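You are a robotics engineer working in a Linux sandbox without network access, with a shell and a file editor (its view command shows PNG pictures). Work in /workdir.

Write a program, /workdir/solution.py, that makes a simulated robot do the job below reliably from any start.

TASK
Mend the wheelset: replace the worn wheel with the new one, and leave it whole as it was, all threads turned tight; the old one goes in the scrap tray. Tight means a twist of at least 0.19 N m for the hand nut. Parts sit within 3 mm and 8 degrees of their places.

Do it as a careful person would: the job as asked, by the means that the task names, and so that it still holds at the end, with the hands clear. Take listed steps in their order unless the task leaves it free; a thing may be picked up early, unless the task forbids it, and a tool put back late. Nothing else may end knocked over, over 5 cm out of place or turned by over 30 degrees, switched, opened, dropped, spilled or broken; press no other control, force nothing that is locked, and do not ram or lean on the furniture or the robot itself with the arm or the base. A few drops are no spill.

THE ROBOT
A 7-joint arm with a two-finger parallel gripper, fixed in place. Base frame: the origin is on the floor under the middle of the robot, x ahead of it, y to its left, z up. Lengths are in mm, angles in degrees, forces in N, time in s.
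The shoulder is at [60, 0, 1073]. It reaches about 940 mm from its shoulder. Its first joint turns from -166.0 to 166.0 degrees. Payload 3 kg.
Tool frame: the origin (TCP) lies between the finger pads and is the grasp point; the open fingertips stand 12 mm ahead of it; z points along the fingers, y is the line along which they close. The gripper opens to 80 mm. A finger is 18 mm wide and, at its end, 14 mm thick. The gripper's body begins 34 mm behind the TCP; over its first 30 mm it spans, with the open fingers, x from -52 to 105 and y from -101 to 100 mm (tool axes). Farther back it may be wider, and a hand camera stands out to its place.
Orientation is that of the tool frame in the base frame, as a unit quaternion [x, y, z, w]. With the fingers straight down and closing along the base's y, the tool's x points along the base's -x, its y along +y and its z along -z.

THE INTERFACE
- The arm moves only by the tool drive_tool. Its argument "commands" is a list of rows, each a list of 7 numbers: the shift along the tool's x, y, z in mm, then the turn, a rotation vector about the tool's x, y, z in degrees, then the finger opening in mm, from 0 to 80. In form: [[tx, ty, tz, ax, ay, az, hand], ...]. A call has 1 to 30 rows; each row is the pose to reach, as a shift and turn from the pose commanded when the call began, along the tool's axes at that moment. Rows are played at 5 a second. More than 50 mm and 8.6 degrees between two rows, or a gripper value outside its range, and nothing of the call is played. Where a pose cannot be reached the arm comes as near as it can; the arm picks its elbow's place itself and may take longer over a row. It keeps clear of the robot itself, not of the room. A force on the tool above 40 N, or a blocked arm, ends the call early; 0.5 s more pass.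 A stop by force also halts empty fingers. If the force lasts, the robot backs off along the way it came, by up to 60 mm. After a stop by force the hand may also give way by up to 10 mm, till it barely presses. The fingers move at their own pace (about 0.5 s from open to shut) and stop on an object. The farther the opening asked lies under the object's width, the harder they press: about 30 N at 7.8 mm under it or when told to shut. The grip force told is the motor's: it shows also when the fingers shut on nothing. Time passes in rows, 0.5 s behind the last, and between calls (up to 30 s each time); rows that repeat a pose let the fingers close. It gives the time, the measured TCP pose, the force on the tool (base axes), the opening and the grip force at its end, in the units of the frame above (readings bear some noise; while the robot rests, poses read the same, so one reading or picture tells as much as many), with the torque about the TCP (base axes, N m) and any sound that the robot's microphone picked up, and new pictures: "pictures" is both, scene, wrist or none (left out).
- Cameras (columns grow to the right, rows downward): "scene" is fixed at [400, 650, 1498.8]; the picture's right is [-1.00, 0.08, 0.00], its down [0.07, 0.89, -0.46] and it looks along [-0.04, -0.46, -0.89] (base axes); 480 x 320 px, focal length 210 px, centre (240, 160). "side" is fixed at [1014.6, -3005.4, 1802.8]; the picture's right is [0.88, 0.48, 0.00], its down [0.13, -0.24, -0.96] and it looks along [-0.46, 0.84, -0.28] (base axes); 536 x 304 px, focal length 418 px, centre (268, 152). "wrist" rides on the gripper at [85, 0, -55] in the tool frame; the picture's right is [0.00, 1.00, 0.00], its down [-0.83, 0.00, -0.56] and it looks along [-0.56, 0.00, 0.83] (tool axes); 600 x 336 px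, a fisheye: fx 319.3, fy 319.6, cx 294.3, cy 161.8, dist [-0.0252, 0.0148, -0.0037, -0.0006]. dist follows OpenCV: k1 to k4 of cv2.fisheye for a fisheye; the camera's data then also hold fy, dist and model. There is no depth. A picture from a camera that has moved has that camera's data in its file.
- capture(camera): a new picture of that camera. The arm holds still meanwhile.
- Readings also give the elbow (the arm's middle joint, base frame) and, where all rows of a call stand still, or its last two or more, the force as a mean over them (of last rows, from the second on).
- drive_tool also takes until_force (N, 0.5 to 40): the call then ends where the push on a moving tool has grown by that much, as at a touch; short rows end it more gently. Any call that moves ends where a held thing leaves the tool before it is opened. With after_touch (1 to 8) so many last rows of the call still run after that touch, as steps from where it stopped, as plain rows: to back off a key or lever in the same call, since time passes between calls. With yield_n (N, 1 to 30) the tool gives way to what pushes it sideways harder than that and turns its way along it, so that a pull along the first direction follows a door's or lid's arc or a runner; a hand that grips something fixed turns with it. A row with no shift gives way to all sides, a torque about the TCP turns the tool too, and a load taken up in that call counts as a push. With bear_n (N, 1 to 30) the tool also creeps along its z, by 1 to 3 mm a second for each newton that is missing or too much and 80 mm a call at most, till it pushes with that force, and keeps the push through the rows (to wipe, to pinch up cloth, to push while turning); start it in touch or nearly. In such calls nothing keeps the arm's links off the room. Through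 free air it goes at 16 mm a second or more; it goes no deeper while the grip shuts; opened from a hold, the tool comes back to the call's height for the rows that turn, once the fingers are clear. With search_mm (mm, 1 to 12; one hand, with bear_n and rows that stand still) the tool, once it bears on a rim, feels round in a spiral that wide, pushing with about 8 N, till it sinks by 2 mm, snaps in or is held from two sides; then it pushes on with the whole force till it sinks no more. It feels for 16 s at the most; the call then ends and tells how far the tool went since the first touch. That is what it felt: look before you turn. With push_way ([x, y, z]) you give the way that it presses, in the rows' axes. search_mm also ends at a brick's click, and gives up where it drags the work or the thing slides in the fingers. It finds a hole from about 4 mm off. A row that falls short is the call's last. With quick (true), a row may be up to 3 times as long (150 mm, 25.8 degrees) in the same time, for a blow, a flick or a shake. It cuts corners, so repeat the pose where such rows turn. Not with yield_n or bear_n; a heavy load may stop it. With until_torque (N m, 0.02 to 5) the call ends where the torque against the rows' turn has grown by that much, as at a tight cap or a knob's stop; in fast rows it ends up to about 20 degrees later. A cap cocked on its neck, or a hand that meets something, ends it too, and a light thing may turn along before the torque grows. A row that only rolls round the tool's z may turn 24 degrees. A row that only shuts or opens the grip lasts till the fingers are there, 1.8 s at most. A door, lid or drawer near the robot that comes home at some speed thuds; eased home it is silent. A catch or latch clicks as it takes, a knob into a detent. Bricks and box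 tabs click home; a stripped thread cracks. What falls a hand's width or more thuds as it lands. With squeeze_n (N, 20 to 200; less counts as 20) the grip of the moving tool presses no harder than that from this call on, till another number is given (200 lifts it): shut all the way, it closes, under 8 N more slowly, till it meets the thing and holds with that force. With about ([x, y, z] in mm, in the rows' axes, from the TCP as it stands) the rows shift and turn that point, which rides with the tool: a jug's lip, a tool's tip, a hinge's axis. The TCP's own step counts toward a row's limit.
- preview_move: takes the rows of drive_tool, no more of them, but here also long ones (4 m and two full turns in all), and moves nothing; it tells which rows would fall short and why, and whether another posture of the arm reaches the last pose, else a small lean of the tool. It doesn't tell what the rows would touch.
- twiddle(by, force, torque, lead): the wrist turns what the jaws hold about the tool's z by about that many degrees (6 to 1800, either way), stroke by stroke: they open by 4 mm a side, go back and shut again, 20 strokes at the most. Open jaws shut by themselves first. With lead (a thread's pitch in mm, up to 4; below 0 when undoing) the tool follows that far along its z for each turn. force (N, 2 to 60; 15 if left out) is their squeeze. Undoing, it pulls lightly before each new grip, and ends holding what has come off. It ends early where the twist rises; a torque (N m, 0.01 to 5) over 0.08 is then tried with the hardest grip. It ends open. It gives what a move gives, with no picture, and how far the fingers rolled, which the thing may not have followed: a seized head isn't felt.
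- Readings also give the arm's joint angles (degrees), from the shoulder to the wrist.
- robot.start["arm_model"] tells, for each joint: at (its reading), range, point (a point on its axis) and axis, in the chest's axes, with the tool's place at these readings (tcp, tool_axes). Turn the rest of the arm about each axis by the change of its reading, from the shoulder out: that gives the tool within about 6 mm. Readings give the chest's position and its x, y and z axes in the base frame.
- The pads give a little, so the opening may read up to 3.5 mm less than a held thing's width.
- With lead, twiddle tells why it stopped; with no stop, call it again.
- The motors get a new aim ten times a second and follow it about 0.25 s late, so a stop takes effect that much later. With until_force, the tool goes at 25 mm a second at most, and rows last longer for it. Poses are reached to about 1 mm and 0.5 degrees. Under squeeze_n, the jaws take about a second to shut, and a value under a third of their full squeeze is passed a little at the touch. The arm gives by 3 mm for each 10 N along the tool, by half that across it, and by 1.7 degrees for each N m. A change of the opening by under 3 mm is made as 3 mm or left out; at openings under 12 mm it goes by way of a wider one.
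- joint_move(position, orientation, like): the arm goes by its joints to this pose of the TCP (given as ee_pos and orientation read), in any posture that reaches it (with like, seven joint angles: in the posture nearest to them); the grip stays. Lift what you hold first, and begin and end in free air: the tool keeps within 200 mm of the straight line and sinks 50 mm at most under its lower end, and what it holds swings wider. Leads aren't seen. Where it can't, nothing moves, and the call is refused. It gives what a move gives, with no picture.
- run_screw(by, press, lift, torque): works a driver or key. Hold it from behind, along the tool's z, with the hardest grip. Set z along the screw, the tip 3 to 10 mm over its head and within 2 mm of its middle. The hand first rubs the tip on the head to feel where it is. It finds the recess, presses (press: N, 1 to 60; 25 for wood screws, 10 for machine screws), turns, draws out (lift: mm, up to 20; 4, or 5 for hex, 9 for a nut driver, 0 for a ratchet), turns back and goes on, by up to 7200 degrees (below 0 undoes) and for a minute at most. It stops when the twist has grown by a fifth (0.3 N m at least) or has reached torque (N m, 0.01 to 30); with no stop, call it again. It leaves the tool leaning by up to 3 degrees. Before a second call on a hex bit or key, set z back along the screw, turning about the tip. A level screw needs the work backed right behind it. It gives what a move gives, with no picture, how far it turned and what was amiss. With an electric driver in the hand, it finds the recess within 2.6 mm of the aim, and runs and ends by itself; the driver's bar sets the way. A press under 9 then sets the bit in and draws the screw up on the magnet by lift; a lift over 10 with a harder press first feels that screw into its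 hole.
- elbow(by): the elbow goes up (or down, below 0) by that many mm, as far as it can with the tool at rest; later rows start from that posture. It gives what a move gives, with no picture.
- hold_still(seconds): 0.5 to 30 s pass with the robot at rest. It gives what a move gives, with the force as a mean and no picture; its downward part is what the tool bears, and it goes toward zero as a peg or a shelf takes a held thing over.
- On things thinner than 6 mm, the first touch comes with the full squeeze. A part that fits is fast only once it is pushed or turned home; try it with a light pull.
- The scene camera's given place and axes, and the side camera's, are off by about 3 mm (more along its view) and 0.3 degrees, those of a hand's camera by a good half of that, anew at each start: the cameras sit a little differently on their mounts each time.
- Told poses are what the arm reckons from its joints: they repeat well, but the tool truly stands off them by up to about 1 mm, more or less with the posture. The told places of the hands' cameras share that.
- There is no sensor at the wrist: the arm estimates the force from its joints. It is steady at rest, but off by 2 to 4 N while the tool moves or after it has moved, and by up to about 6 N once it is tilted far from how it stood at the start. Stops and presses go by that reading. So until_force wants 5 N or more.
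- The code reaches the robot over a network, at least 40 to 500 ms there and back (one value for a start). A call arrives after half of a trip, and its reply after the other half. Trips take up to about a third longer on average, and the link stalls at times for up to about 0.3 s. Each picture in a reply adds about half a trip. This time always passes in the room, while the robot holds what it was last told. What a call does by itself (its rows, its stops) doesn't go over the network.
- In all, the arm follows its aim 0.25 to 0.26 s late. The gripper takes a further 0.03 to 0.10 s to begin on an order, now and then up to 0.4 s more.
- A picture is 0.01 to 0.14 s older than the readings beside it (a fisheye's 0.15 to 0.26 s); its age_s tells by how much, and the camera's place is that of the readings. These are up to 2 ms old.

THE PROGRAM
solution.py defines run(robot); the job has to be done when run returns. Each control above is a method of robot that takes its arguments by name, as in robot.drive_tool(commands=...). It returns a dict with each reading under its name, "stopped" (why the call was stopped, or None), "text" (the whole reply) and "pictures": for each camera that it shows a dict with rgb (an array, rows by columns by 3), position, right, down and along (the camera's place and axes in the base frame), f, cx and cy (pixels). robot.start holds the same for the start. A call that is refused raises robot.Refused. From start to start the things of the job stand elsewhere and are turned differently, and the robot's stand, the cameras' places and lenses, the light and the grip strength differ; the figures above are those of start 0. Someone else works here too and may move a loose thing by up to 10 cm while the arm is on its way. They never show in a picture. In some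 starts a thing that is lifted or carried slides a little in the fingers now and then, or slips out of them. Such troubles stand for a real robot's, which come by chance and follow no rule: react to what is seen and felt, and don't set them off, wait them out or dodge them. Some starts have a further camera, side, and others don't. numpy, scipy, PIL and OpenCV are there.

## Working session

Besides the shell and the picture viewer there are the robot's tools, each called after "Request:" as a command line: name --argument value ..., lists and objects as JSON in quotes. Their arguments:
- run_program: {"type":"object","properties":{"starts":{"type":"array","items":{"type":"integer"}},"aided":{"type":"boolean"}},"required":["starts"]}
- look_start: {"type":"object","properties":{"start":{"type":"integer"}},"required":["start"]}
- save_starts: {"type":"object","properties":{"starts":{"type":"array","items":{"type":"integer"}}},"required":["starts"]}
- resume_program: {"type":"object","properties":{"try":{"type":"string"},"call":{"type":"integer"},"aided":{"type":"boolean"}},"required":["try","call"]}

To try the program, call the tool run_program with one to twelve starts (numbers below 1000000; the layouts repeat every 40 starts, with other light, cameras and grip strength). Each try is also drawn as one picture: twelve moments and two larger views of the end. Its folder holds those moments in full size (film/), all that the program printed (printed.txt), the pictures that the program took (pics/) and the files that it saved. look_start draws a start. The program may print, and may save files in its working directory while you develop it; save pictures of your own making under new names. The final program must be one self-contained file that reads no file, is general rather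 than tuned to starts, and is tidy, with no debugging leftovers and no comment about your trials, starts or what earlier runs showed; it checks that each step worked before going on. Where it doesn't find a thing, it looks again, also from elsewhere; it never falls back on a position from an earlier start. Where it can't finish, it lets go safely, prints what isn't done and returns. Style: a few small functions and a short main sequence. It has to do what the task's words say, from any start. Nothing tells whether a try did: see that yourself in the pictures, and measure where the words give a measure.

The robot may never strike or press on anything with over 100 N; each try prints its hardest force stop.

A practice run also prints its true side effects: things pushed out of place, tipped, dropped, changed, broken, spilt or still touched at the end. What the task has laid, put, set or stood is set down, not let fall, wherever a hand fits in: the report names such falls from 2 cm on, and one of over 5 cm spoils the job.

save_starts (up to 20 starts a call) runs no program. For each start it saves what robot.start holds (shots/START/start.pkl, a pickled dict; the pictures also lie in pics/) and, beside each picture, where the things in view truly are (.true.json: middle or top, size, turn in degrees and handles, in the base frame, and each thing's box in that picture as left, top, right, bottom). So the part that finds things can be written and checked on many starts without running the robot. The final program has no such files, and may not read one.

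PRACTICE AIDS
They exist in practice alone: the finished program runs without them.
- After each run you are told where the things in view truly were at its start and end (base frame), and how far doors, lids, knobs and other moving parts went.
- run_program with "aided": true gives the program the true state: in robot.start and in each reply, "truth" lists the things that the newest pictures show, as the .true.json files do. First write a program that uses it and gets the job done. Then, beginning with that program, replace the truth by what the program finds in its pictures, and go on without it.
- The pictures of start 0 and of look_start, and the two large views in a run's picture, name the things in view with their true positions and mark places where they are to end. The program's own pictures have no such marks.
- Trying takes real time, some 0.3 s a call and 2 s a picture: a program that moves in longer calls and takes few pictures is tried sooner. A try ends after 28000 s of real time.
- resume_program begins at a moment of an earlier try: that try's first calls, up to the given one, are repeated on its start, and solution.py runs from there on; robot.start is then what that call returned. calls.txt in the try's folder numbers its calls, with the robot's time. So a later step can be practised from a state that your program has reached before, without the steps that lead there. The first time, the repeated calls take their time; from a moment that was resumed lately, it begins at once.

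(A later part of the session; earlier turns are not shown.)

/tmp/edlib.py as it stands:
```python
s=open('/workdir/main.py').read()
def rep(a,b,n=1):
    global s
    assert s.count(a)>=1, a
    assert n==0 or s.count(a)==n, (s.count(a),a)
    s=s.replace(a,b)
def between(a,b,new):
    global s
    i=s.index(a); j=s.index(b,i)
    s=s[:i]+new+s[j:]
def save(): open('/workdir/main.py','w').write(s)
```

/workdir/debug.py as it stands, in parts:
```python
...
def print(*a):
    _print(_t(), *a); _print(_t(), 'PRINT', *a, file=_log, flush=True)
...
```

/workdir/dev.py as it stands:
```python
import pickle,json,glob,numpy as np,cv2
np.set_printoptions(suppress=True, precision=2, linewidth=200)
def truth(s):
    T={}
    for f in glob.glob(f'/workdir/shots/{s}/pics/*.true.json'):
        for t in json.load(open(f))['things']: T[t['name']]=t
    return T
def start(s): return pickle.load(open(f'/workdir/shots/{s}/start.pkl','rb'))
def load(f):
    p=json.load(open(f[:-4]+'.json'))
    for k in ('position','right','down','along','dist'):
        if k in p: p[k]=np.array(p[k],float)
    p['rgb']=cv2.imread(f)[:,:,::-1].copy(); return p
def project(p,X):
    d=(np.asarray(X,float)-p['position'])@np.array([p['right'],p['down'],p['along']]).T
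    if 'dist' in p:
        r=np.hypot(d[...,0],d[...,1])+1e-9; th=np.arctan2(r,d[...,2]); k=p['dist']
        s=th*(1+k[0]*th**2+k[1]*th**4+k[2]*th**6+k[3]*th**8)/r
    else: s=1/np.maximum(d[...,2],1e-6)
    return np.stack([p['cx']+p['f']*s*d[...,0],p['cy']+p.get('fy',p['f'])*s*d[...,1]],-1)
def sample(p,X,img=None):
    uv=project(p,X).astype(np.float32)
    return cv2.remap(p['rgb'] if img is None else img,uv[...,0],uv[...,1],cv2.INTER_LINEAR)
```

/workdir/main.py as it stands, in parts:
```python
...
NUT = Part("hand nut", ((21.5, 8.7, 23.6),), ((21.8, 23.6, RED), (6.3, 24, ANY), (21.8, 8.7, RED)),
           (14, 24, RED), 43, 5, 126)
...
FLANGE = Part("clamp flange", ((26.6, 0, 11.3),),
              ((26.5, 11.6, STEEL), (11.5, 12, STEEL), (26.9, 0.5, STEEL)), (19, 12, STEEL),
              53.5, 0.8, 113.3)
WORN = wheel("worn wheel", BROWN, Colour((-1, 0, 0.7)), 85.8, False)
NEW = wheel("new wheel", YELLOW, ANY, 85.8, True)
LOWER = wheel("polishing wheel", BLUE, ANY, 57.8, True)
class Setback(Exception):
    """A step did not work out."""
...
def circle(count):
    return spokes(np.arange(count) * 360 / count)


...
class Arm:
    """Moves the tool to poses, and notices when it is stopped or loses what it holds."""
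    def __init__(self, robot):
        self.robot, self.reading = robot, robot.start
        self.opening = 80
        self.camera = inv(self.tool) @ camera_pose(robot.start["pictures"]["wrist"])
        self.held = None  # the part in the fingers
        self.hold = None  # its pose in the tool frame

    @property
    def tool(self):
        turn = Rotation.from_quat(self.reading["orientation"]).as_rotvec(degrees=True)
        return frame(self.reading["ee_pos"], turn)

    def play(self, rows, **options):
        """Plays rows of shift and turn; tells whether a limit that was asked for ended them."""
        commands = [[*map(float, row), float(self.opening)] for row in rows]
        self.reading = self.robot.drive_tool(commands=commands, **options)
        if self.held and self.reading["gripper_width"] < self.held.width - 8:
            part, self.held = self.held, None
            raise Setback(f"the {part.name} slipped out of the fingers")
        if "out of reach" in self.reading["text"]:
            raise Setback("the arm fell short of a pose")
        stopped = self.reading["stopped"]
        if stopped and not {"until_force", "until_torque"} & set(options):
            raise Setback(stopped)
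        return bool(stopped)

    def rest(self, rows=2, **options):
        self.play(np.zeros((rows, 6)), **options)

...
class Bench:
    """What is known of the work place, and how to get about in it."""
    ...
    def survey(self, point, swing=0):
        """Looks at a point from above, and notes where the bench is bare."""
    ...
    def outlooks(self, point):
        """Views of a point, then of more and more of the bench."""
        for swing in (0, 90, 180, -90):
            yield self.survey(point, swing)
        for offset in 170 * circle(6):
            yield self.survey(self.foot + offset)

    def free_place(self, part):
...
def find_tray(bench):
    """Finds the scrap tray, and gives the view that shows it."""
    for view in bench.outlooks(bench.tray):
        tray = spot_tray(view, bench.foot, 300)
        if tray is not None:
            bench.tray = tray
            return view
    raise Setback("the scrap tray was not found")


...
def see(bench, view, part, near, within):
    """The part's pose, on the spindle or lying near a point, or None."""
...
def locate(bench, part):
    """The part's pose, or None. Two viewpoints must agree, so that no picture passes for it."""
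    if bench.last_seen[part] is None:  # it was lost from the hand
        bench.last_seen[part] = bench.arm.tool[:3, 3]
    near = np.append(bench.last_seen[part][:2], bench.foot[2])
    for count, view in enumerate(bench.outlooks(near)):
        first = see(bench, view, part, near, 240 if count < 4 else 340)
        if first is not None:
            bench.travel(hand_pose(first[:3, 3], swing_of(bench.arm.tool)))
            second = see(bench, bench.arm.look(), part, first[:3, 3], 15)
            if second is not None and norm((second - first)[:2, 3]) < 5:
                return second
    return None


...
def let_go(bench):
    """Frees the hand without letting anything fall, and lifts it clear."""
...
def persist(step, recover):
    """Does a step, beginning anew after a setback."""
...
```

View /workdir/v/a.png

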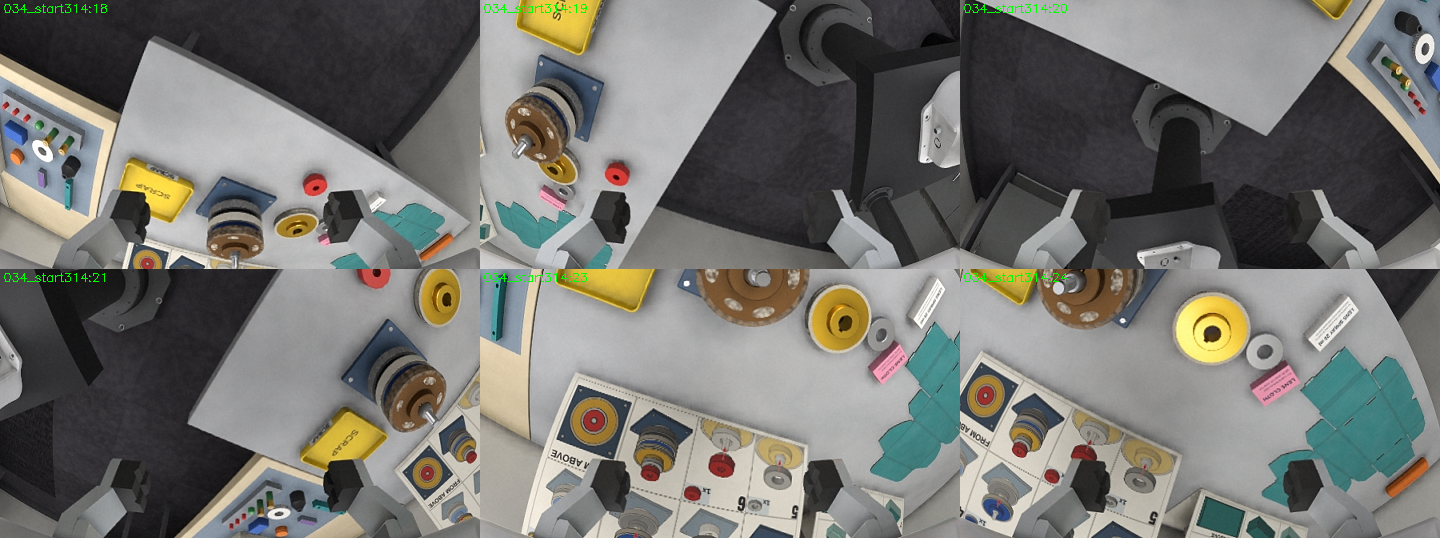

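```bash
cd /workdir && python3 - <<'E'
exec(open('/tmp/edlib.py').read())
rep('''        self.hold = None  # its pose in the tool frame
''','''        self.hold = None  # its pose in the tool frame
        self.held_at = None  # where the fingers last held something
''')
rep('''        if self.held and self.reading["gripper_width"] < self.held.width - 8:
            part, self.held = self.held, None
            raise Setback(f"the {part.name} slipped out of the fingers")
''','''        if self.held:
            self.held_at = self.tool[:3, 3]
            if self.reading["gripper_width"] < self.held.width - 8:
                part, self.held = self.held, None
                raise Setback(f"the {part.name} slipped out of the fingers")
''')
rep('''        """Views of a point, then of more and more of the bench."""
        for swing in (0, 90, 180, -90):
            yield self.survey(point, swing)
        for offset in 170 * circle(6):
            yield self.survey(self.foot + offset)
''','''        """Views of a point, then of more and more of the bench, each with its middle."""
        for swing in (0, 90, 180, -90):
            yield self.survey(point, swing), point
        for middle in self.foot + 170 * circle(6):
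            yield self.survey(middle), middle
''')
rep("    for view in bench.outlooks(bench.tray):","    for view, _ in bench.outlooks(bench.tray):")
rep('''        bench.last_seen[part] = bench.arm.tool[:3, 3]
    near = np.append(bench.last_seen[part][:2], bench.foot[2])
    for count, view in enumerate(bench.outlooks(near)):
        first = see(bench, view, part, near, 240 if count < 4 else 340)
''','''        bench.last_seen[part] = bench.arm.held_at
    for view, middle in bench.outlooks(np.append(bench.last_seen[part][:2], bench.foot[2])):
        first = see(bench, view, part, middle, 260)
''')
save()
E
grep "FOOT" runs/034_start316/log.txt runs/034_start314/log.txt; grep -n " 229.7 s" runs/034_start316/calls.txt; grep -n " 196.5 s" runs/034_start314/calls.txt; grep -A1 -B3 "set_down True" runs/034_start316/log.txt | grep "squeeze" | cut -c1-100
cat > exp.py <<'E'


def run(robot):
    robot.start = robot.drive_tool(commands=[[0,0,0,0,0,0,0]]*2, pictures="wrist")
    arm = Arm(robot)
    arm.camera[:3, 3] = CAM
    bench = Bench(arm, np.array(FOOT))
    bench.mounted = {LOWER}; bench.last_seen[WORN] = None; arm.held_at = arm.tool[:3, 3]
    arm.opening = 0
    arm.rest(1)
    let_go(bench)
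    persist(partial(take_off, bench, WORN), partial(let_go, bench))
    persist(partial(scrap, bench, WORN), partial(let_go, bench))
    let_go(bench)
E
python3 - <<'E'
import re
l=[x for x in open('/workdir/runs/034_start316/log.txt') if 'FOOT' in x][0]
a,b=[[float(v) for v in m.split()] for m in re.findall(r'\[([^]]*)\]',l)]
open('/workdir/exp.py','a').write(f'FOOT, CAM = {a}, {b}\n')
E
cat main.py debug.py exp.py > solution.py
```

```text
runs/034_start316/log.txt:  35.4   FOOT [239.75 573.14 740.6 ] shift [ 85.05  -0.76 -55.71]
runs/034_start314/log.txt:  37.6   FOOT [256.66 695.06 740.7 ] shift [ 84.97  -0.56 -57.19]
150:150 229.7 s drive_tool
121:121 196.5 s drive_tool
 161.0 #101 rows 1 {'squeeze_n': 200} p [358.3, 465.5, 755.4] sw 115.2 tilt 0.5 F [-0.8, 0.7, 0.7] T
 198.7 #127 rows 1 {'squeeze_n': 200} p [79.3, 558.3, 753.2] sw -50.6 tilt 0.6 F [-1.0, 0.6, -0.7] T
 279.3 #178 rows 1 {'squeeze_n': 200} p [399.3, 616.1, 772.8] sw 120.0 tilt 0.4 F [-0.8, 0.4, -0.2] 
 372.4 #232 rows 1 {'squeeze_n': 200} p [92.7, 685.6, 768.5] sw 193.0 tilt 0.2 F [-2.0, 1.2, -0.6] T
 374.3 #234 rows 1 {'squeeze_n': 200} p [92.3, 684.9, 798.4] sw 193.0 tilt 0.2 F [-1.0, -1.0, -0.5] 
```

Request:
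resume_program --try "034_start316" --call 150

```text
start 316: the program ran to its end; ended at 369 s after 88 calls; force stops 0; side effects: ws worn was dropped, not set down; picture: runs/035_start316/film.png
truly, at the start (base frame, mm): roughing wheel middle [240.0, 573.0, 784.0], turned 0.0 degrees; polishing wheel middle [240.0, 573.0, 812.0], turned 0.0 degrees; new wheel middle [229.0, 684.0, 754.0], turned -30.0 degrees; clamp flange middle [240.0, 573.0, 859.0], turned 0.0 degrees; hand nut middle [240.0, 573.0, 878.0], turned 0.0 degrees; worn wheel middle [240.0, 573.0, 840.0], turned 0.0 degrees; scrap tray top [397.0, 618.0, 744.0], turned -180.0 degrees
truly, at the end (base frame, mm): roughing wheel middle [240.0, 573.0, 784.0], turned 0.0 degrees; polishing wheel middle [240.0, 573.0, 812.0], turned 0.0 degrees; new wheel middle [229.0, 684.0, 754.0], turned -30.0 degrees; clamp flange middle [80.0, 558.0, 746.0], turned -35.0 degrees; hand nut middle [358.0, 466.0, 752.0], turned -79.0 degrees; worn wheel middle [398.0, 615.0, 758.0], turned -43.0 degrees; scrap tray top [397.0, 618.0, 744.0], turned -180.0 degrees
truly, parts that move: teal mailer right inner wall turns from 90 (shut) to 0 (open) degrees: 0 at the start, 0 to 0 on the way, 0 at the end; teal mailer right outer wall turns from 90 (shut) to 0 (open) degrees: -0 at the start, -0 to -0 on the way, -0 at the end; teal mailer right back ear turns from 90 (shut) to 0 (open) degrees: 0 at the start, 0 to 0 on the way, 0 at the end; teal mailer right lid wing turns from 90 (shut) to 0 (open) degrees: 0 at the start, 0 to 0 on the way, 0 at the end; teal mailer back wall turns from 90 (shut) to 0 (open) degrees: -0 at the start, -0 to -0 on the way, -0 at the end; teal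 mailer lid turns from 90 (shut) to 0 (open) degrees: -0 at the start, -0 to -0 on the way, -0 at the end; teal mailer right wall top turns from 90 (shut) to 0 (open) degrees: 0 at the start, 0 to 0 on the way, 0 at the end
 309.0 setback: the worn wheel slipped out of the fingers
```

```bash
cd /workdir && grep -B1 "PRINT" runs/035_start316/log.txt | cut -c1-120; grep "PLAN\|set_down" runs/035_start316/log.txt; for r in 029_start300 029_start308; do python3 - $r <<'E'
import glob,json,sys
r=sys.argv[1]
t={int(l.split()[0]):l.split() for l in open(f'runs/{r}/calls.txt') if l[0].isdigit()}
print(r,'joint moves',[(n,v[1]) for n,v in t.items() if v[3]=='joint_move'])
print([(i,int(f.split('/')[-1][:3])) for i,f in enumerate(sorted(glob.glob(f'runs/{r}/pics/*_wrist.json'))[1:]) if 20<i<50])
E
done
```

```text
 309.0 #49 rows 8 {} p [79.8, 687.3, 935.5] sw 30.3 tilt 0.3 F [-0.5, -0.7, -0.2] Tz -0.05 w 0.0 g 0.1 j [ 76  33  14  9
 309.0 PRINT setback: the worn wheel slipped out of the fingers
 243.4   PLAN [405.28 619.22 772.42] swing -5 tilt 0.0
 258.4   PLAN [ 79.21 688.46 768.79] swing 2 tilt 0.1
 269.4 >> set_down
 276.4   -> set_down True
 291.3   PLAN [ 81.02 687.04 769.13] swing 30 tilt 0.0
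 306.5   PLAN [394.74 615.65 772.41] swing 117 tilt 0.2
 326.9   PLAN [ 79.18 693.71 769.19] swing 30 tilt 0.0
 342.1   PLAN [396.73 615.05 773.52] swing -7 tilt 0.1
 351.8 >> set_down
 359.4   -> set_down True
029_start300 joint moves [(2, '4.4'), (159, '267.4'), (181, '302.2'), (247, '417.7'), (302, '501.2'), (445, '758.4')]
[(21, 175), (22, 180), (23, 181), (24, 184), (25, 194), (26, 198), (27, 200), (28, 204), (29, 205), (30, 209), (31, 219), (32, 222), (33, 224), (34, 227), (35, 228), (36, 232), (37, 241), (38, 249), (39, 253), (40, 255), (41, 259), (42, 261), (43, 266), (44, 267), (45, 270), (46, 279), (47, 292), (48, 294), (49, 298)]
029_start308 joint moves [(2, '4.2'), (159, '259.6'), (384, '615.6')]
[(21, 175), (22, 180), (23, 181), (24, 184), (25, 194), (26, 198), (27, 200), (28, 204), (29, 205), (30, 208), (31, 217), (32, 226), (33, 229), (34, 232), (35, 236), (36, 238), (37, 243), (38, 244), (39, 247), (40, 255), (41, 268), (42, 273), (43, 275), (44, 279), (45, 280), (46, 284), (47, 291), (48, 298), (49, 302)]
```

```bash
cd /workdir && python3 rv.py 3 0.7 029_start300:21,27 029_start308:21; sed -n 150,158p runs/029_start300/calls.txt | tr '\n' ';'; echo;  sed -n 172,181p runs/029_start300/calls.txt | tr '\n' ';'; echo; sed -n 150,158p runs/029_start308/calls.txt | tr '\n' ';'
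```

```text
150 253.7 s drive_tool;151 255.4 s drive_tool;152 256.4 s drive_tool;153 257.8 s drive_tool;154 259.4 s drive_tool;155 261.8 s drive_tool;156 262.8 s drive_tool;157 263.9 s drive_tool;158 265.1 s drive_tool;
172 288.2 s drive_tool;173 289.9 s drive_tool;174 290.9 s drive_tool;175 292.3 s drive_tool;176 293.9 s drive_tool;177 296.6 s drive_tool;178 297.6 s drive_tool;179 298.7 s drive_tool;180 299.9 s drive_tool;181 302.2 s joint_move;
150 247.1 s drive_tool;151 248.7 s drive_tool;152 249.8 s drive_tool;153 250.9 s drive_tool;154 252.5 s drive_tool;155 254.1 s drive_tool;156 255.1 s drive_tool;157 256.3 s drive_tool;158 257.6 s drive_tool;
```

View /workdir/v/a.png

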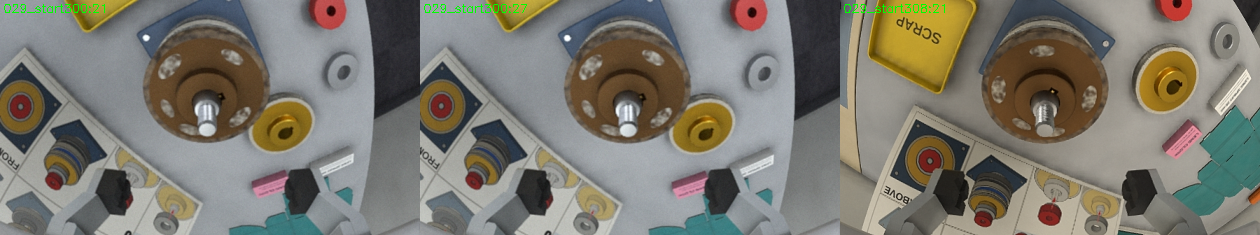

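```bash
cd /workdir && cat main.py debug.py > solution.py
```

```text
(no output)
```

Request:
run_program --starts '[314,323,324,325,326,327,328,329,330,331,332,333]'

```text
start 314: the program ran to its end; ended at 554 s after 344 calls; force stops 0; side effects: none; picture: runs/036_start314/film.png
truly, at the start (base frame, mm): roughing wheel middle [257.0, 695.0, 784.0], turned -45.0 degrees; polishing wheel middle [257.0, 695.0, 812.0], turned -45.0 degrees; new wheel middle [145.0, 796.0, 754.0], turned 133.0 degrees; clamp flange middle [257.0, 695.0, 859.0], turned -45.0 degrees; hand nut middle [257.0, 695.0, 878.0], turned -45.0 degrees; worn wheel middle [257.0, 695.0, 840.0], turned -45.0 degrees; scrap tray top [400.0, 616.0, 744.0], turned 135.0 degrees
truly, at the end (base frame, mm): roughing wheel middle [257.0, 695.0, 784.0], turned -45.0 degrees; polishing wheel middle [257.0, 695.0, 812.0], turned -45.0 degrees; new wheel middle [256.0, 695.0, 840.0], turned -46.0 degrees; clamp flange middle [257.0, 696.0, 859.0], turned -14.0 degrees; hand nut middle [257.0, 695.0, 878.0], turned -22.0 degrees; worn wheel middle [397.0, 615.0, 758.0], turned 15.0 degrees; scrap tray top [400.0, 616.0, 744.0], turned 135.0 degrees
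truly, parts that move: teal mailer right inner wall turns from 90 (shut) to 0 (open) degrees: 0 at the start, 0 to 0 on the way, 0 at the end; teal mailer right wall top turns from 90 (shut) to 0 (open) degrees: 0 at the start, 0 to 0 on the way, 0 at the end; teal mailer right outer wall turns from 90 (shut) to 0 (open) degrees: -0 at the start, -0 to -0 on the way, -0 at the end; teal mailer right front ear turns from 90 (shut) to 0 (open) degrees: -0 at the start, -0 to -0 on the way, -0 at the end; teal mailer right back ear turns from 90 (shut) to 0 (open) degrees: 0 at the start, 0 to 0 on the way, 0 at the end; teal mailer right lid wing turns from 90 (shut) to 0 (open) degrees: 0 at the start, 0 to 0 on the way, 0 at the end; teal mailer front wall turns from 90 (shut) to 0 (open) degrees: 0 at the start, 0 to 0 on the way, 0 at the end; teal mailer back wall turns from 90 (shut) to 0 (open) degrees: -0 at the start, -0 to -0 on the way, -0 at the end
 548.6 the wheel set is mended

start 323: the program ran to its end; ended at 600 s after 343 calls; force stops 0; side effects: none; picture: runs/036_start323/film.png
truly, at the start (base frame, mm): roughing wheel middle [723.0, 210.0, 784.0], turned -90.0 degrees; polishing wheel middle [723.0, 210.0, 812.0], turned -90.0 degrees; new wheel middle [770.0, 353.0, 754.0], turned -96.0 degrees; clamp flange middle [723.0, 210.0, 859.0], turned -90.0 degrees; hand nut middle [723.0, 210.0, 878.0], turned -90.0 degrees; worn wheel middle [723.0, 210.0, 840.0], turned -90.0 degrees; scrap tray top [768.0, 53.0, 744.0], turned 90.0 degrees; battery middle [717.0, -160.0, 768.0], turned -90.0 degrees; battery middle [717.0, -125.0, 768.0], turned -90.0 degrees; target lamp middle [717.0, -195.0, 756.0], turned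 -90.0 degrees; parts stand middle [717.0, -203.0, 748.0], turned -90.0 degrees
truly, at the end (base frame, mm): roughing wheel middle [723.0, 210.0, 784.0], turned -90.0 degrees; polishing wheel middle [723.0, 210.0, 812.0], turned -90.0 degrees; new wheel middle [723.0, 211.0, 840.0], turned -90.0 degrees; clamp flange middle [723.0, 211.0, 859.0], turned -92.0 degrees; hand nut middle [723.0, 210.0, 878.0], turned -91.0 degrees; worn wheel middle [766.0, 54.0, 758.0], turned -23.0 degrees; scrap tray top [768.0, 53.0, 744.0], turned 90.0 degrees
truly, parts that move: teal mailer right inner wall turns from 90 (shut) to 0 (open) degrees: 0 at the start, 0 to 0 on the way, 0 at the end; teal mailer right wall top turns from 90 (shut) to 0 (open) degrees: 0 at the start, 0 to 0 on the way, 0 at the end; teal mailer right outer wall turns from 90 (shut) to 0 (open) degrees: -0 at the start, -0 to -0 on the way, -0 at the end; teal mailer right front ear turns from 90 (shut) to 0 (open) degrees: -0 at the start, -0 to -0 on the way, -0 at the end; teal mailer right back ear turns from 90 (shut) to 0 (open) degrees: 0 at the start, 0 to 0 on the way, 0 at the end; teal mailer right lid wing turns from 90 (shut) to 0 (open) degrees: 0 at the start, 0 to 0 on the way, 0 at the end; teal mailer front wall turns from 90 (shut) to 0 (open) degrees: 0 at the start, 0 to 0 on the way, 0 at the end; teal mailer back wall turns from 90 (shut) to 0 (open) degrees: -0 at the start, -0 to -0 on the way, -0 at the end
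 314.0 setback: the new wheel slipped out of the fingers
 591.8 the wheel set is mended

start 324: the program ran to its end; ended at 547 s after 316 calls; force stops 0; side effects: none; picture: runs/036_start324/film.png
truly, at the start (base frame, mm): roughing wheel middle [646.0, 377.0, 784.0], turned -45.0 degrees; polishing wheel middle [646.0, 377.0, 812.0], turned -45.0 degrees; new wheel middle [590.0, 587.0, 754.0], turned -119.0 degrees; clamp flange middle [646.0, 377.0, 859.0], turned -45.0 degrees; hand nut middle [646.0, 377.0, 878.0], turned -45.0 degrees; worn wheel middle [646.0, 377.0, 840.0], turned -45.0 degrees; scrap tray top [788.0, 298.0, 744.0], turned 135.0 degrees
truly, at the end (base frame, mm): roughing wheel middle [646.0, 377.0, 784.0], turned -45.0 degrees; polishing wheel middle [646.0, 377.0, 812.0], turned -45.0 degrees; new wheel middle [645.0, 376.0, 840.0], turned -42.0 degrees; clamp flange middle [645.0, 377.0, 859.0], turned -39.0 degrees; hand nut middle [646.0, 377.0, 878.0], turned 132.0 degrees; worn wheel middle [786.0, 296.0, 758.0], turned -70.0 degrees; scrap tray top [788.0, 298.0, 744.0], turned 135.0 degrees
truly, parts that move: teal mailer right inner wall turns from 90 (shut) to 0 (open) degrees: 0 at the start, 0 to 0 on the way, 0 at the end; teal mailer right wall top turns from 90 (shut) to 0 (open) degrees: 0 at the start, 0 to 0 on the way, 0 at the end; teal mailer right outer wall turns from 90 (shut) to 0 (open) degrees: -0 at the start, -0 to -0 on the way, -0 at the end; teal mailer right lid wing turns from 90 (shut) to 0 (open) degrees: 0 at the start, 0 to 0 on the way, 0 at the end; teal mailer back wall turns from 90 (shut) to 0 (open) degrees: -0 at the start, -0 to -0 on the way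, -0 at the end; teal mailer right back ear turns from 90 (shut) to 0 (open) degrees: 0 at the start, 0 to 0 on the way, 0 at the end; teal mailer right front ear turns from 90 (shut) to 0 (open) degrees: -0 at the start, -0 to -0 on the way, -0 at the end; teal mailer lid turns from 90 (shut) to 0 (open) degrees: -0 at the start, -0 to -0 on the way, -0 at the end
 541.5 the wheel set is mended

start 325: the program ran to its end; ended at 595 s after 373 calls; force stops 0; side effects: none; picture: runs/036_start325/film.png
truly, at the start (base frame, mm): roughing wheel middle [190.0, 723.0, 784.0], turned 0.0 degrees; polishing wheel middle [190.0, 723.0, 812.0], turned 0.0 degrees; new wheel middle [42.0, 756.0, 754.0], turned -157.0 degrees; clamp flange middle [190.0, 723.0, 859.0], turned 0.0 degrees; hand nut middle [190.0, 723.0, 878.0], turned 0.0 degrees; worn wheel middle [190.0, 723.0, 840.0], turned 0.0 degrees; scrap tray top [347.0, 768.0, 744.0], turned 180.0 degrees
truly, at the end (base frame, mm): roughing wheel middle [190.0, 723.0, 784.0], turned 0.0 degrees; polishing wheel middle [190.0, 723.0, 812.0], turned 0.0 degrees; new wheel middle [190.0, 723.0, 840.0], turned 3.0 degrees; clamp flange middle [190.0, 723.0, 859.0], turned -41.0 degrees; hand nut middle [190.0, 723.0, 878.0], turned 67.0 degrees; worn wheel middle [345.0, 763.0, 758.0], turned 85.0 degrees; scrap tray top [347.0, 768.0, 744.0], turned 180.0 degrees
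truly, parts that move: teal mailer right inner wall turns from 90 (shut) to 0 (open) degrees: 0 at the start, 0 to 0 on the way, 0 at the end; teal mailer right wall top turns from 90 (shut) to 0 (open) degrees: 0 at the start, 0 to 0 on the way, 0 at the end; teal mailer right outer wall turns from 90 (shut) to 0 (open) degrees: -0 at the start, -0 to -0 on the way, -0 at the end; teal mailer right back ear turns from 90 (shut) to 0 (open) degrees: 0 at the start, 0 to 0 on the way, 0 at the end; teal mailer right front ear turns from 90 (shut) to 0 (open) degrees: -0 at the start, -0 to -0 on the way, -0 at the end; teal mailer right lid wing turns from 90 (shut) to 0 (open) degrees: 0 at the start, 0 to 0 on the way, 0 at the end
 308.8 setback: the new wheel slipped out of the fingers
 589.5 the wheel set is mended

start 326: the program ran to its end; ended at 656 s after 363 calls; force stops 0; side effects: none; picture: runs/036_start326/film.png
truly, at the start (base frame, mm): roughing wheel middle [623.0, 310.0, 784.0], turned -90.0 degrees; polishing wheel middle [623.0, 310.0, 812.0], turned -90.0 degrees; new wheel middle [742.0, 452.0, 754.0], turned -1.0 degrees; clamp flange middle [623.0, 310.0, 859.0], turned -90.0 degrees; hand nut middle [623.0, 310.0, 878.0], turned -90.0 degrees; worn wheel middle [623.0, 310.0, 840.0], turned -90.0 degrees; scrap tray top [668.0, 153.0, 744.0], turned 90.0 degrees
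truly, at the end (base frame, mm): roughing wheel middle [623.0, 310.0, 784.0], turned -90.0 degrees; polishing wheel middle [623.0, 310.0, 812.0], turned -90.0 degrees; new wheel middle [623.0, 310.0, 840.0], turned -90.0 degrees; clamp flange middle [623.0, 310.0, 859.0], turned 172.0 degrees; hand nut middle [623.0, 310.0, 878.0], turned 95.0 degrees; worn wheel middle [666.0, 153.0, 758.0], turned -155.0 degrees; scrap tray top [668.0, 153.0, 744.0], turned 90.0 degrees
truly, parts that move: teal mailer right inner wall turns from 90 (shut) to 0 (open) degrees: 0 at the start, 0 to 0 on the way, 0 at the end; teal mailer right wall top turns from 90 (shut) to 0 (open) degrees: 0 at the start, 0 to 0 on the way, 0 at the end; teal mailer right outer wall turns from 90 (shut) to 0 (open) degrees: -0 at the start, -0 to -0 on the way, -0 at the end; teal mailer right front ear turns from 90 (shut) to 0 (open) degrees: -0 at the start, -0 to -0 on the way, -0 at the end; teal mailer right back ear turns from 90 (shut) to 0 (open) degrees: 0 at the start, 0 to 0 on the way, 0 at the end; teal mailer right lid wing turns from 90 (shut) to 0 (open) degrees: 0 at the start, 0 to 0 on the way, 0 at the end
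 226.8 setback: the clamp flange slipped out of the fingers
 365.0 setback: the new wheel slipped out of the fingers
 649.9 the wheel set is mended

start 327: the program ran to its end; ended at 541 s after 325 calls; force stops 0; side effects: none; picture: runs/036_start327/film.png
truly, at the start (base frame, mm): roughing wheel middle [160.0, -723.0, 784.0], turned 180.0 degrees; polishing wheel middle [160.0, -723.0, 812.0], turned -180.0 degrees; new wheel middle [317.0, -624.0, 754.0], turned 74.0 degrees; clamp flange middle [160.0, -723.0, 859.0], turned 180.0 degrees; hand nut middle [160.0, -723.0, 878.0], turned 180.0 degrees; worn wheel middle [160.0, -723.0, 840.0], turned -180.0 degrees; scrap tray top [3.0, -768.0, 744.0], turned 0.0 degrees
truly, at the end (base frame, mm): roughing wheel middle [160.0, -723.0, 784.0], turned -180.0 degrees; polishing wheel middle [160.0, -723.0, 812.0], turned -180.0 degrees; new wheel middle [160.0, -724.0, 840.0], turned -178.0 degrees; clamp flange middle [160.0, -723.0, 859.0], turned -149.0 degrees; hand nut middle [160.0, -723.0, 878.0], turned 170.0 degrees; worn wheel middle [3.0, -766.0, 758.0], turned -100.0 degrees; scrap tray top [3.0, -768.0, 744.0], turned 0.0 degrees
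truly, parts that move: teal mailer right inner wall turns from 90 (shut) to 0 (open) degrees: 0 at the start, 0 to 0 on the way, 0 at the end; teal mailer right wall top turns from 90 (shut) to 0 (open) degrees: 0 at the start, 0 to 0 on the way, 0 at the end; teal mailer right outer wall turns from 90 (shut) to 0 (open) degrees: -0 at the start, -0 to -0 on the way, -0 at the end; teal mailer right back ear turns from 90 (shut) to 0 (open) degrees: 0 at the start, 0 to 0 on the way, 0 at the end; teal mailer right lid wing turns from 90 (shut) to 0 (open) degrees: 0 at the start, 0 to 0 on the way, 0 at the end; teal mailer back wall turns from 90 (shut) to 0 (open) degrees: -0 at the start, -0 to -0 on the way, -0 at the end; teal mailer lid turns from 90 (shut) to 0 (open) degrees: -0 at the start, -0 to -0 on the way, -0 at the end; teal mailer right front ear turns from 90 (shut) to 0 (open) degrees: -0 at the start, -0 to -0 on the way, -0 at the end
 535.1 the wheel set is mended

start 328: the program ran to its end; ended at 629 s after 323 calls; force stops 0; side effects: none; picture: runs/036_start328/film.png
truly, at the start (base frame, mm): roughing wheel middle [363.0, 660.0, 784.0], turned -45.0 degrees; polishing wheel middle [363.0, 660.0, 812.0], turned -45.0 degrees; new wheel middle [240.0, 737.0, 754.0], turned -127.0 degrees; clamp flange middle [363.0, 660.0, 859.0], turned -45.0 degrees; hand nut middle [363.0, 660.0, 878.0], turned -45.0 degrees; worn wheel middle [363.0, 660.0, 840.0], turned -45.0 degrees; scrap tray top [506.0, 581.0, 744.0], turned 135.0 degrees
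truly, at the end (base frame, mm): roughing wheel middle [363.0, 660.0, 784.0], turned -45.0 degrees; polishing wheel middle [363.0, 660.0, 812.0], turned -45.0 degrees; new wheel middle [363.0, 660.0, 840.0], turned -47.0 degrees; clamp flange middle [362.0, 660.0, 859.0], turned -75.0 degrees; hand nut middle [363.0, 660.0, 878.0], turned -2.0 degrees; worn wheel middle [504.0, 576.0, 758.0], turned 20.0 degrees; scrap tray top [506.0, 581.0, 744.0], turned 135.0 degrees
truly, parts that move: teal mailer right inner wall turns from 90 (shut) to 0 (open) degrees: 0 at the start, 0 to 0 on the way, 0 at the end; teal mailer right wall top turns from 90 (shut) to 0 (open) degrees: 0 at the start, 0 to 0 on the way, 0 at the end; teal mailer right front ear turns from 90 (shut) to 0 (open) degrees: -0 at the start, -0 to -0 on the way, -0 at the end; teal mailer right outer wall turns from 90 (shut) to 0 (open) degrees: -0 at the start, -0 to -0 on the way, -0 at the end; teal mailer right back ear turns from 90 (shut) to 0 (open) degrees: 0 at the start, 0 to 0 on the way, 0 at the end; teal mailer right lid wing turns from 90 (shut) to 0 (open) degrees: 0 at the start, 0 to 0 on the way, 0 at the end; teal mailer front wall turns from 90 (shut) to 0 (open) degrees: 0 at the start, 0 to 0 on the way, 0 at the end
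 621.9 the wheel set is mended

start 329: the program ran to its end; ended at 517 s after 334 calls; force stops 0; side effects: none; picture: runs/036_start329/film.png
truly, at the start (base frame, mm): roughing wheel middle [440.0, 573.0, 784.0], turned 0.0 degrees; polishing wheel middle [440.0, 573.0, 812.0], turned 0.0 degrees; new wheel middle [285.0, 633.0, 754.0], turned -27.0 degrees; clamp flange middle [440.0, 573.0, 859.0], turned 0.0 degrees; hand nut middle [440.0, 573.0, 878.0], turned 0.0 degrees; worn wheel middle [440.0, 573.0, 840.0], turned 0.0 degrees; scrap tray top [597.0, 618.0, 744.0], turned 180.0 degrees; spray carton middle [170.0, 448.0, 751.0], turned 90.0 degrees; cloth carton middle [172.0, 568.0, 749.0], turned 90.0 degrees; teal mailer right inner wall middle [84.0, 505.0, 741.0], turned to 0.0 degrees (shut 90.0, open 0.0); teal mailer right wall top middle [50.0, 505.0, 741.0], turned to 0.0 degrees (shut 90.0, open 0.0); teal mailer right outer wall middle [15.0, 505.0, 741.0], turned to -0.0 degrees (shut 90.0, open 0.0); teal mailer right front ear middle [5.0, 418.0, 741.0], turned to -0.0 degrees (shut 90.0, open 0.0); teal mailer right back ear middle [5.0, 592.0, 741.0], turned to 0.0 degrees (shut 90.0, open 0.0)
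truly, at the end (base frame, mm): roughing wheel middle [440.0, 573.0, 784.0], turned 0.0 degrees; polishing wheel middle [440.0, 573.0, 812.0], turned 0.0 degrees; new wheel middle [441.0, 573.0, 840.0], turned 1.0 degrees; clamp flange middle [440.0, 573.0, 859.0], turned 22.0 degrees; hand nut middle [440.0, 573.0, 878.0], turned -6.0 degrees; worn wheel middle [597.0, 615.0, 758.0], turned -80.0 degrees; scrap tray top [597.0, 618.0, 744.0], turned 180.0 degrees; spray carton middle [170.0, 448.0, 751.0], turned 90.0 degrees
truly, parts that move: teal mailer right inner wall turns from 90 (shut) to 0 (open) degrees: 0 at the start, 0 to 0 on the way, 0 at the end; teal mailer right wall top turns from 90 (shut) to 0 (open) degrees: 0 at the start, 0 to 0 on the way, 0 at the end; teal mailer right outer wall turns from 90 (shut) to 0 (open) degrees: -0 at the start, -0 to -0 on the way, -0 at the end; teal mailer right front ear turns from 90 (shut) to 0 (open) degrees: -0 at the start, -0 to -0 on the way, -0 at the end; teal mailer right back ear turns from 90 (shut) to 0 (open) degrees: 0 at the start, 0 to 0 on the way, 0 at the end; teal mailer right lid wing turns from 90 (shut) to 0 (open) degrees: 0 at the start, 0 to 0 on the way, 0 at the end
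 510.9 the wheel set is mended

start 330: the program ran to its end; ended at 547 s after 325 calls; force stops 0; side effects: none; picture: runs/036_start330/film.png
truly, at the start (base frame, mm): roughing wheel middle [646.0, 377.0, 784.0], turned -45.0 degrees; polishing wheel middle [646.0, 377.0, 812.0], turned -45.0 degrees; new wheel middle [596.0, 531.0, 754.0], turned -25.0 degrees; clamp flange middle [646.0, 377.0, 859.0], turned -45.0 degrees; hand nut middle [646.0, 377.0, 878.0], turned -45.0 degrees; worn wheel middle [646.0, 377.0, 840.0], turned -45.0 degrees; scrap tray top [788.0, 298.0, 744.0], turned 135.0 degrees
truly, at the end (base frame, mm): roughing wheel middle [646.0, 377.0, 784.0], turned -45.0 degrees; polishing wheel middle [646.0, 377.0, 812.0], turned -45.0 degrees; new wheel middle [646.0, 377.0, 840.0], turned -45.0 degrees; clamp flange middle [645.0, 377.0, 859.0], turned -88.0 degrees; hand nut middle [646.0, 377.0, 878.0], turned 41.0 degrees; worn wheel middle [785.0, 297.0, 758.0], turned -70.0 degrees; scrap tray top [788.0, 298.0, 744.0], turned 135.0 degrees
truly, parts that move: teal mailer right inner wall turns from 90 (shut) to 0 (open) degrees: 0 at the start, 0 to 0 on the way, 0 at the end; teal mailer right wall top turns from 90 (shut) to 0 (open) degrees: 0 at the start, 0 to 0 on the way, 0 at the end; teal mailer right lid wing turns from 90 (shut) to 0 (open) degrees: 0 at the start, 0 to 0 on the way, 0 at the end; teal mailer back wall turns from 90 (shut) to 0 (open) degrees: -0 at the start, -0 to -0 on the way, -0 at the end; teal mailer front wall turns from 90 (shut) to 0 (open) degrees: 0 at the start, 0 to 0 on the way, 0 at the end; teal mailer lid turns from 90 (shut) to 0 (open) degrees: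 -0 at the start, -0 to -0 on the way, -0 at the end; teal mailer right back ear turns from 90 (shut) to 0 (open) degrees: 0 at the start, 0 to 0 on the way, 0 at the end; teal mailer right outer wall turns from 90 (shut) to 0 (open) degrees: -0 at the start, -0 to -0 on the way, -0 at the end
 539.3 the wheel set is mended

start 331: the program ran to its end; ended at 569 s after 326 calls; force stops 0; side effects: none; picture: runs/036_start331/film.png
truly, at the start (base frame, mm): roughing wheel middle [221.0, 589.0, 784.0], turned -45.0 degrees; polishing wheel middle [221.0, 589.0, 812.0], turned -45.0 degrees; new wheel middle [87.0, 695.0, 754.0], turned -139.0 degrees; clamp flange middle [221.0, 589.0, 859.0], turned -45.0 degrees; hand nut middle [221.0, 589.0, 878.0], turned -45.0 degrees; worn wheel middle [221.0, 589.0, 840.0], turned -45.0 degrees; scrap tray top [364.0, 510.0, 744.0], turned 135.0 degrees; scrap tray middle [364.0, 510.0, 750.0], turned -45.0 degrees; battery middle [454.0, 348.0, 768.0], turned -45.0 degrees; lens stop middle [503.0, 404.0, 762.0], turned -45.0 degrees; battery middle [479.0, 323.0, 768.0], turned -45.0 degrees
truly, at the end (base frame, mm): roughing wheel middle [221.0, 589.0, 784.0], turned -45.0 degrees; polishing wheel middle [221.0, 589.0, 812.0], turned -45.0 degrees; new wheel middle [222.0, 590.0, 840.0], turned -44.0 degrees; clamp flange middle [221.0, 590.0, 859.0], turned -32.0 degrees; hand nut middle [221.0, 589.0, 878.0], turned -138.0 degrees; worn wheel middle [364.0, 508.0, 758.0], turned -110.0 degrees; scrap tray top [364.0, 510.0, 744.0], turned 135.0 degrees; scrap tray middle [364.0, 510.0, 750.0], turned -45.0 degrees
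truly, parts that move: teal mailer right inner wall turns from 90 (shut) to 0 (open) degrees: 0 at the start, 0 to 0 on the way, 0 at the end; teal mailer right wall top turns from 90 (shut) to 0 (open) degrees: 0 at the start, 0 to 0 on the way, 0 at the end; teal mailer right outer wall turns from 90 (shut) to 0 (open) degrees: -0 at the start, -0 to -0 on the way, -0 at the end; teal mailer right front ear turns from 90 (shut) to 0 (open) degrees: -0 at the start, -0 to -0 on the way, -0 at the end; teal mailer right back ear turns from 90 (shut) to 0 (open) degrees: 0 at the start, 0 to 0 on the way, 0 at the end; teal mailer right lid wing turns from 90 (shut) to 0 (open) degrees: 0 at the start, 0 to 0 on the way, 0 at the end; teal mailer front wall turns from 90 (shut) to 0 (open) degrees: 0 at the start, 0 to 0 on the way, 0 at the end
 562.4 the wheel set is mended

start 332: the program ran to its end; ended at 579 s after 332 calls; force stops 0; side effects: none; picture: runs/036_start332/film.png
truly, at the start (base frame, mm): roughing wheel middle [423.0, 510.0, 784.0], turned -90.0 degrees; polishing wheel middle [423.0, 510.0, 812.0], turned -90.0 degrees; new wheel middle [464.0, 668.0, 754.0], turned -65.0 degrees; clamp flange middle [423.0, 510.0, 859.0], turned -90.0 degrees; hand nut middle [423.0, 510.0, 878.0], turned -90.0 degrees; worn wheel middle [423.0, 510.0, 840.0], turned -90.0 degrees; scrap tray top [468.0, 353.0, 744.0], turned 90.0 degrees
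truly, at the end (base frame, mm): roughing wheel middle [423.0, 510.0, 784.0], turned -90.0 degrees; polishing wheel middle [423.0, 510.0, 812.0], turned -90.0 degrees; new wheel middle [423.0, 510.0, 840.0], turned -87.0 degrees; clamp flange middle [423.0, 511.0, 859.0], turned 178.0 degrees; hand nut middle [423.0, 510.0, 878.0], turned 105.0 degrees; worn wheel middle [468.0, 350.0, 758.0], turned -75.0 degrees; scrap tray top [468.0, 353.0, 744.0], turned 90.0 degrees; scrap tray middle [468.0, 353.0, 750.0], turned -90.0 degrees; battery middle [417.0, 175.0, 768.0], turned -90.0 degrees
truly, parts that move: teal mailer right inner wall turns from 90 (shut) to 0 (open) degrees: 0 at the start, 0 to 0 on the way, 0 at the end; teal mailer right wall top turns from 90 (shut) to 0 (open) degrees: 0 at the start, 0 to 0 on the way, 0 at the end; teal mailer right outer wall turns from 90 (shut) to 0 (open) degrees: -0 at the start, -0 to -0 on the way, -0 at the end; teal mailer right front ear turns from 90 (shut) to 0 (open) degrees: -0 at the start, -0 to -0 on the way, -0 at the end; teal mailer right back ear turns from 90 (shut) to 0 (open) degrees: 0 at the start, 0 to 0 on the way, 0 at the end; teal mailer right lid wing turns from 90 (shut) to 0 (open) degrees: 0 at the start, 0 to 0 on the way, 0 at the end
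 571.4 the wheel set is mended

start 333: the program ran to its end; ended at 547 s after 342 calls; force stops 0; side effects: none; picture: runs/036_start333/film.png
truly, at the start (base frame, mm): roughing wheel middle [240.0, 673.0, 784.0], turned 0.0 degrees; polishing wheel middle [240.0, 673.0, 812.0], turned 0.0 degrees; new wheel middle [81.0, 766.0, 754.0], turned -128.0 degrees; clamp flange middle [240.0, 673.0, 859.0], turned 0.0 degrees; hand nut middle [240.0, 673.0, 878.0], turned 0.0 degrees; worn wheel middle [240.0, 673.0, 840.0], turned 0.0 degrees; scrap tray top [397.0, 718.0, 744.0], turned -180.0 degrees
truly, at the end (base frame, mm): roughing wheel middle [240.0, 673.0, 784.0], turned 0.0 degrees; polishing wheel middle [240.0, 673.0, 812.0], turned 0.0 degrees; new wheel middle [240.0, 673.0, 840.0], turned 1.0 degrees; clamp flange middle [239.0, 673.0, 859.0], turned -60.0 degrees; hand nut middle [240.0, 673.0, 878.0], turned 49.0 degrees; worn wheel middle [394.0, 716.0, 758.0], turned -20.0 degrees; scrap tray top [397.0, 718.0, 744.0], turned -180.0 degrees
truly, parts that move: teal mailer right inner wall turns from 90 (shut) to 0 (open) degrees: 0 at the start, 0 to 0 on the way, 0 at the end; teal mailer right wall top turns from 90 (shut) to 0 (open) degrees: 0 at the start, 0 to 0 on the way, 0 at the end; teal mailer right outer wall turns from 90 (shut) to 0 (open) degrees: -0 at the start, -0 to -0 on the way, -0 at the end; teal mailer right back ear turns from 90 (shut) to 0 (open) degrees: 0 at the start, 0 to 0 on the way, 0 at the end; teal mailer right front ear turns from 90 (shut) to 0 (open) degrees: -0 at the start, -0 to -0 on the way, -0 at the end; teal mailer right lid wing turns from 90 (shut) to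 0 (open) degrees: 0 at the start, 0 to 0 on the way, 0 at the end
 541.8 the wheel set is mended
```

```bash
cd /workdir && cp main.py main_v7.py && grep -B3 "set_down True" runs/034_start314/log.txt | grep squeeze | cut -c1-90; cat > exp.py <<'E'


def run(robot):
    robot.start = robot.drive_tool(commands=[[0,0,0,0,0,0,0]]*2, pictures="wrist")
    arm = Arm(robot)
    arm.camera[:3, 3] = [84.97, -0.56, -57.19]
    bench = Bench(arm, np.array([256.66, 695.06, 740.7]))
    bench.mounted = {LOWER, WORN}; bench.last_seen[FLANGE] = None; arm.held_at = arm.tool[:3, 3]
    bench.last_seen[NUT] = np.array([99., 670, 740])
    arm.opening = 0
    arm.rest(1)
    let_go(bench)
    for step, part in [(take_off, FLANGE), (scrap, WORN), (put_on, NEW), (put_on, FLANGE)]:
        persist(partial(step, bench, part), partial(let_go, bench))
    let_go(bench)
E
cat main.py debug.py exp.py > solution.py
```

```text
 170.0 #101 rows 1 {'squeeze_n': 200} p [98.8, 672.2, 756.6] sw -42.1 tilt 0.2 F [-0.6, -1
```

Request:
resume_program --try "034_start314" --call 121

```text
start 314: the program crashed; ended at 434 s after 124 calls; force stops 0; side effects: none; picture: runs/037_start314/film.png
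truly, at the start (base frame, mm): roughing wheel middle [257.0, 695.0, 784.0], turned -45.0 degrees; polishing wheel middle [257.0, 695.0, 812.0], turned -45.0 degrees; new wheel middle [145.0, 796.0, 754.0], turned 133.0 degrees; clamp flange middle [257.0, 695.0, 859.0], turned -45.0 degrees; hand nut middle [257.0, 695.0, 878.0], turned -45.0 degrees; worn wheel middle [257.0, 695.0, 840.0], turned -45.0 degrees; scrap tray top [400.0, 616.0, 744.0], turned 135.0 degrees
truly, at the end (base frame, mm): roughing wheel middle [257.0, 695.0, 784.0], turned -45.0 degrees; polishing wheel middle [257.0, 695.0, 812.0], turned -45.0 degrees; new wheel middle [146.0, 799.0, 754.0], turned 131.0 degrees; clamp flange middle [76.0, 836.0, 746.0], turned -168.0 degrees; hand nut middle [99.0, 670.0, 752.0], turned 110.0 degrees; worn wheel middle [257.0, 695.0, 840.0], turned -45.0 degrees; scrap tray top [400.0, 616.0, 744.0], turned 135.0 degrees
truly, parts that move: teal mailer right inner wall turns from 90 (shut) to 0 (open) degrees: 0 at the start, 0 to 0 on the way, 0 at the end; teal mailer right wall top turns from 90 (shut) to 0 (open) degrees: 0 at the start, 0 to 0 on the way, 0 at the end; teal mailer right outer wall turns from 90 (shut) to 0 (open) degrees: -0 at the start, -0 to -0 on the way, -0 at the end; teal mailer right front ear turns from 90 (shut) to 0 (open) degrees: -0 at the start, -0 to -0 on the way, -0 at the end; teal mailer right back ear turns from 90 (shut) to 0 (open) degrees: 0 at the start, 0 to 0 on the way, 0 at the end; teal mailer right lid wing turns from 90 (shut) to 0 (open) degrees: 0 at the start, 0 to 0 on the way, 0 at the end; teal mailer back wall turns from 90 (shut) to 0 (open) degrees: -0 at the start, -0 to -0 on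 the way, -0 at the end; teal mailer front wall turns from 90 (shut) to 0 (open) degrees: 0 at the start, 0 to 0 on the way, 0 at the end
 226.9 setback: the fingers did not get around the clamp flange
 260.5 setback: the fingers did not get around the clamp flange
 293.5 setback: the fingers did not get around the clamp flange
 325.8 setback: the fingers did not get around the clamp flange
 359.3 setback: the fingers did not get around the clamp flange
 391.9 setback: the fingers did not get around the clamp flange
 424.4 setback: the fingers did not get around the clamp flange
Traceback (most recent call last):
  File "solution.py", line 1213, in run
    persist(partial(step, bench, part), partial(let_go, bench))
    ~~~~~~~^^^^^^^^^^^^^^^^^^^^^^^^^^^^^^^^^^^^^^^^^^^^^^^^^^^^
  File "solution.py", line 1109, in persist
    raise Setback("too many setbacks")
<run_path>.Setback: too many setbacks
```

```bash
cd /workdir && grep "PLAN" runs/037_start314/log.txt; grep -B4 "PRINT" runs/037_start314/log.txt | grep "until_force\|MEAS\|VIEW" | sed 's/ j \[[^]]*\]//; s/ Tz [^ ]*//' | cut -c1-150 | head -9;  python3 rv.py 3 0.8 037_start314:1,2,5,10,15,20
```

```text
 211.2   PLAN [ 77.18 834.11 754.39] swing 190 tilt 15.0
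 244.5   PLAN [ 77.6  834.36 754.28] swing 195 tilt 15.0
 278.2   PLAN [ 76.38 834.07 754.06] swing 170 tilt 15.0
 310.8   PLAN [ 77.34 834.33 754.33] swing 195 tilt 15.0
 344.0   PLAN [ 76.41 833.99 754.2 ] swing 170 tilt 15.0
 376.7   PLAN [ 75.47 834.13 754.7 ] swing 150 tilt 18.0
 408.7   PLAN [ 77.44 833.9  754.08] swing 190 tilt 15.0
 226.0 #15 rows 5 {'until_force': 7} p [76.3, 834.4, 770.0] sw 189.8 tilt 14.9 F [-0.1, -0.2, 1.7] w 71.8 g 0.0 ['stopped in row 5: the force on the t
 226.9   VIEW 4
 226.9   MEASURE clamp flange  [0.67] [ 76.06 836.36 740.08] tilt 0.2 x -0.0 
 259.6 #31 rows 5 {'until_force': 7} p [77.0, 833.6, 770.1] sw 194.7 tilt 15.0 F [-1.3, 0.2, 2.5] w 71.4 g 0.1 ['stopped in row 5: the force on the to
 260.5   VIEW 9
 260.5   MEASURE clamp flange  [0.73] [ 75.87 836.19 740.2 ] tilt 0.2 x -0.0 
 292.5 #47 rows 5 {'until_force': 7} p [76.1, 833.5, 770.3] sw 169.5 tilt 14.9 F [1.2, 0.0, 0.5] w 71.8 g 0.2 ['stopped in row 5: the force on the too
 293.5   VIEW 14
 293.5   MEASURE clamp flange  [0.68] [ 75.92 835.81 740.12] tilt 0.3 x -0.0 
```

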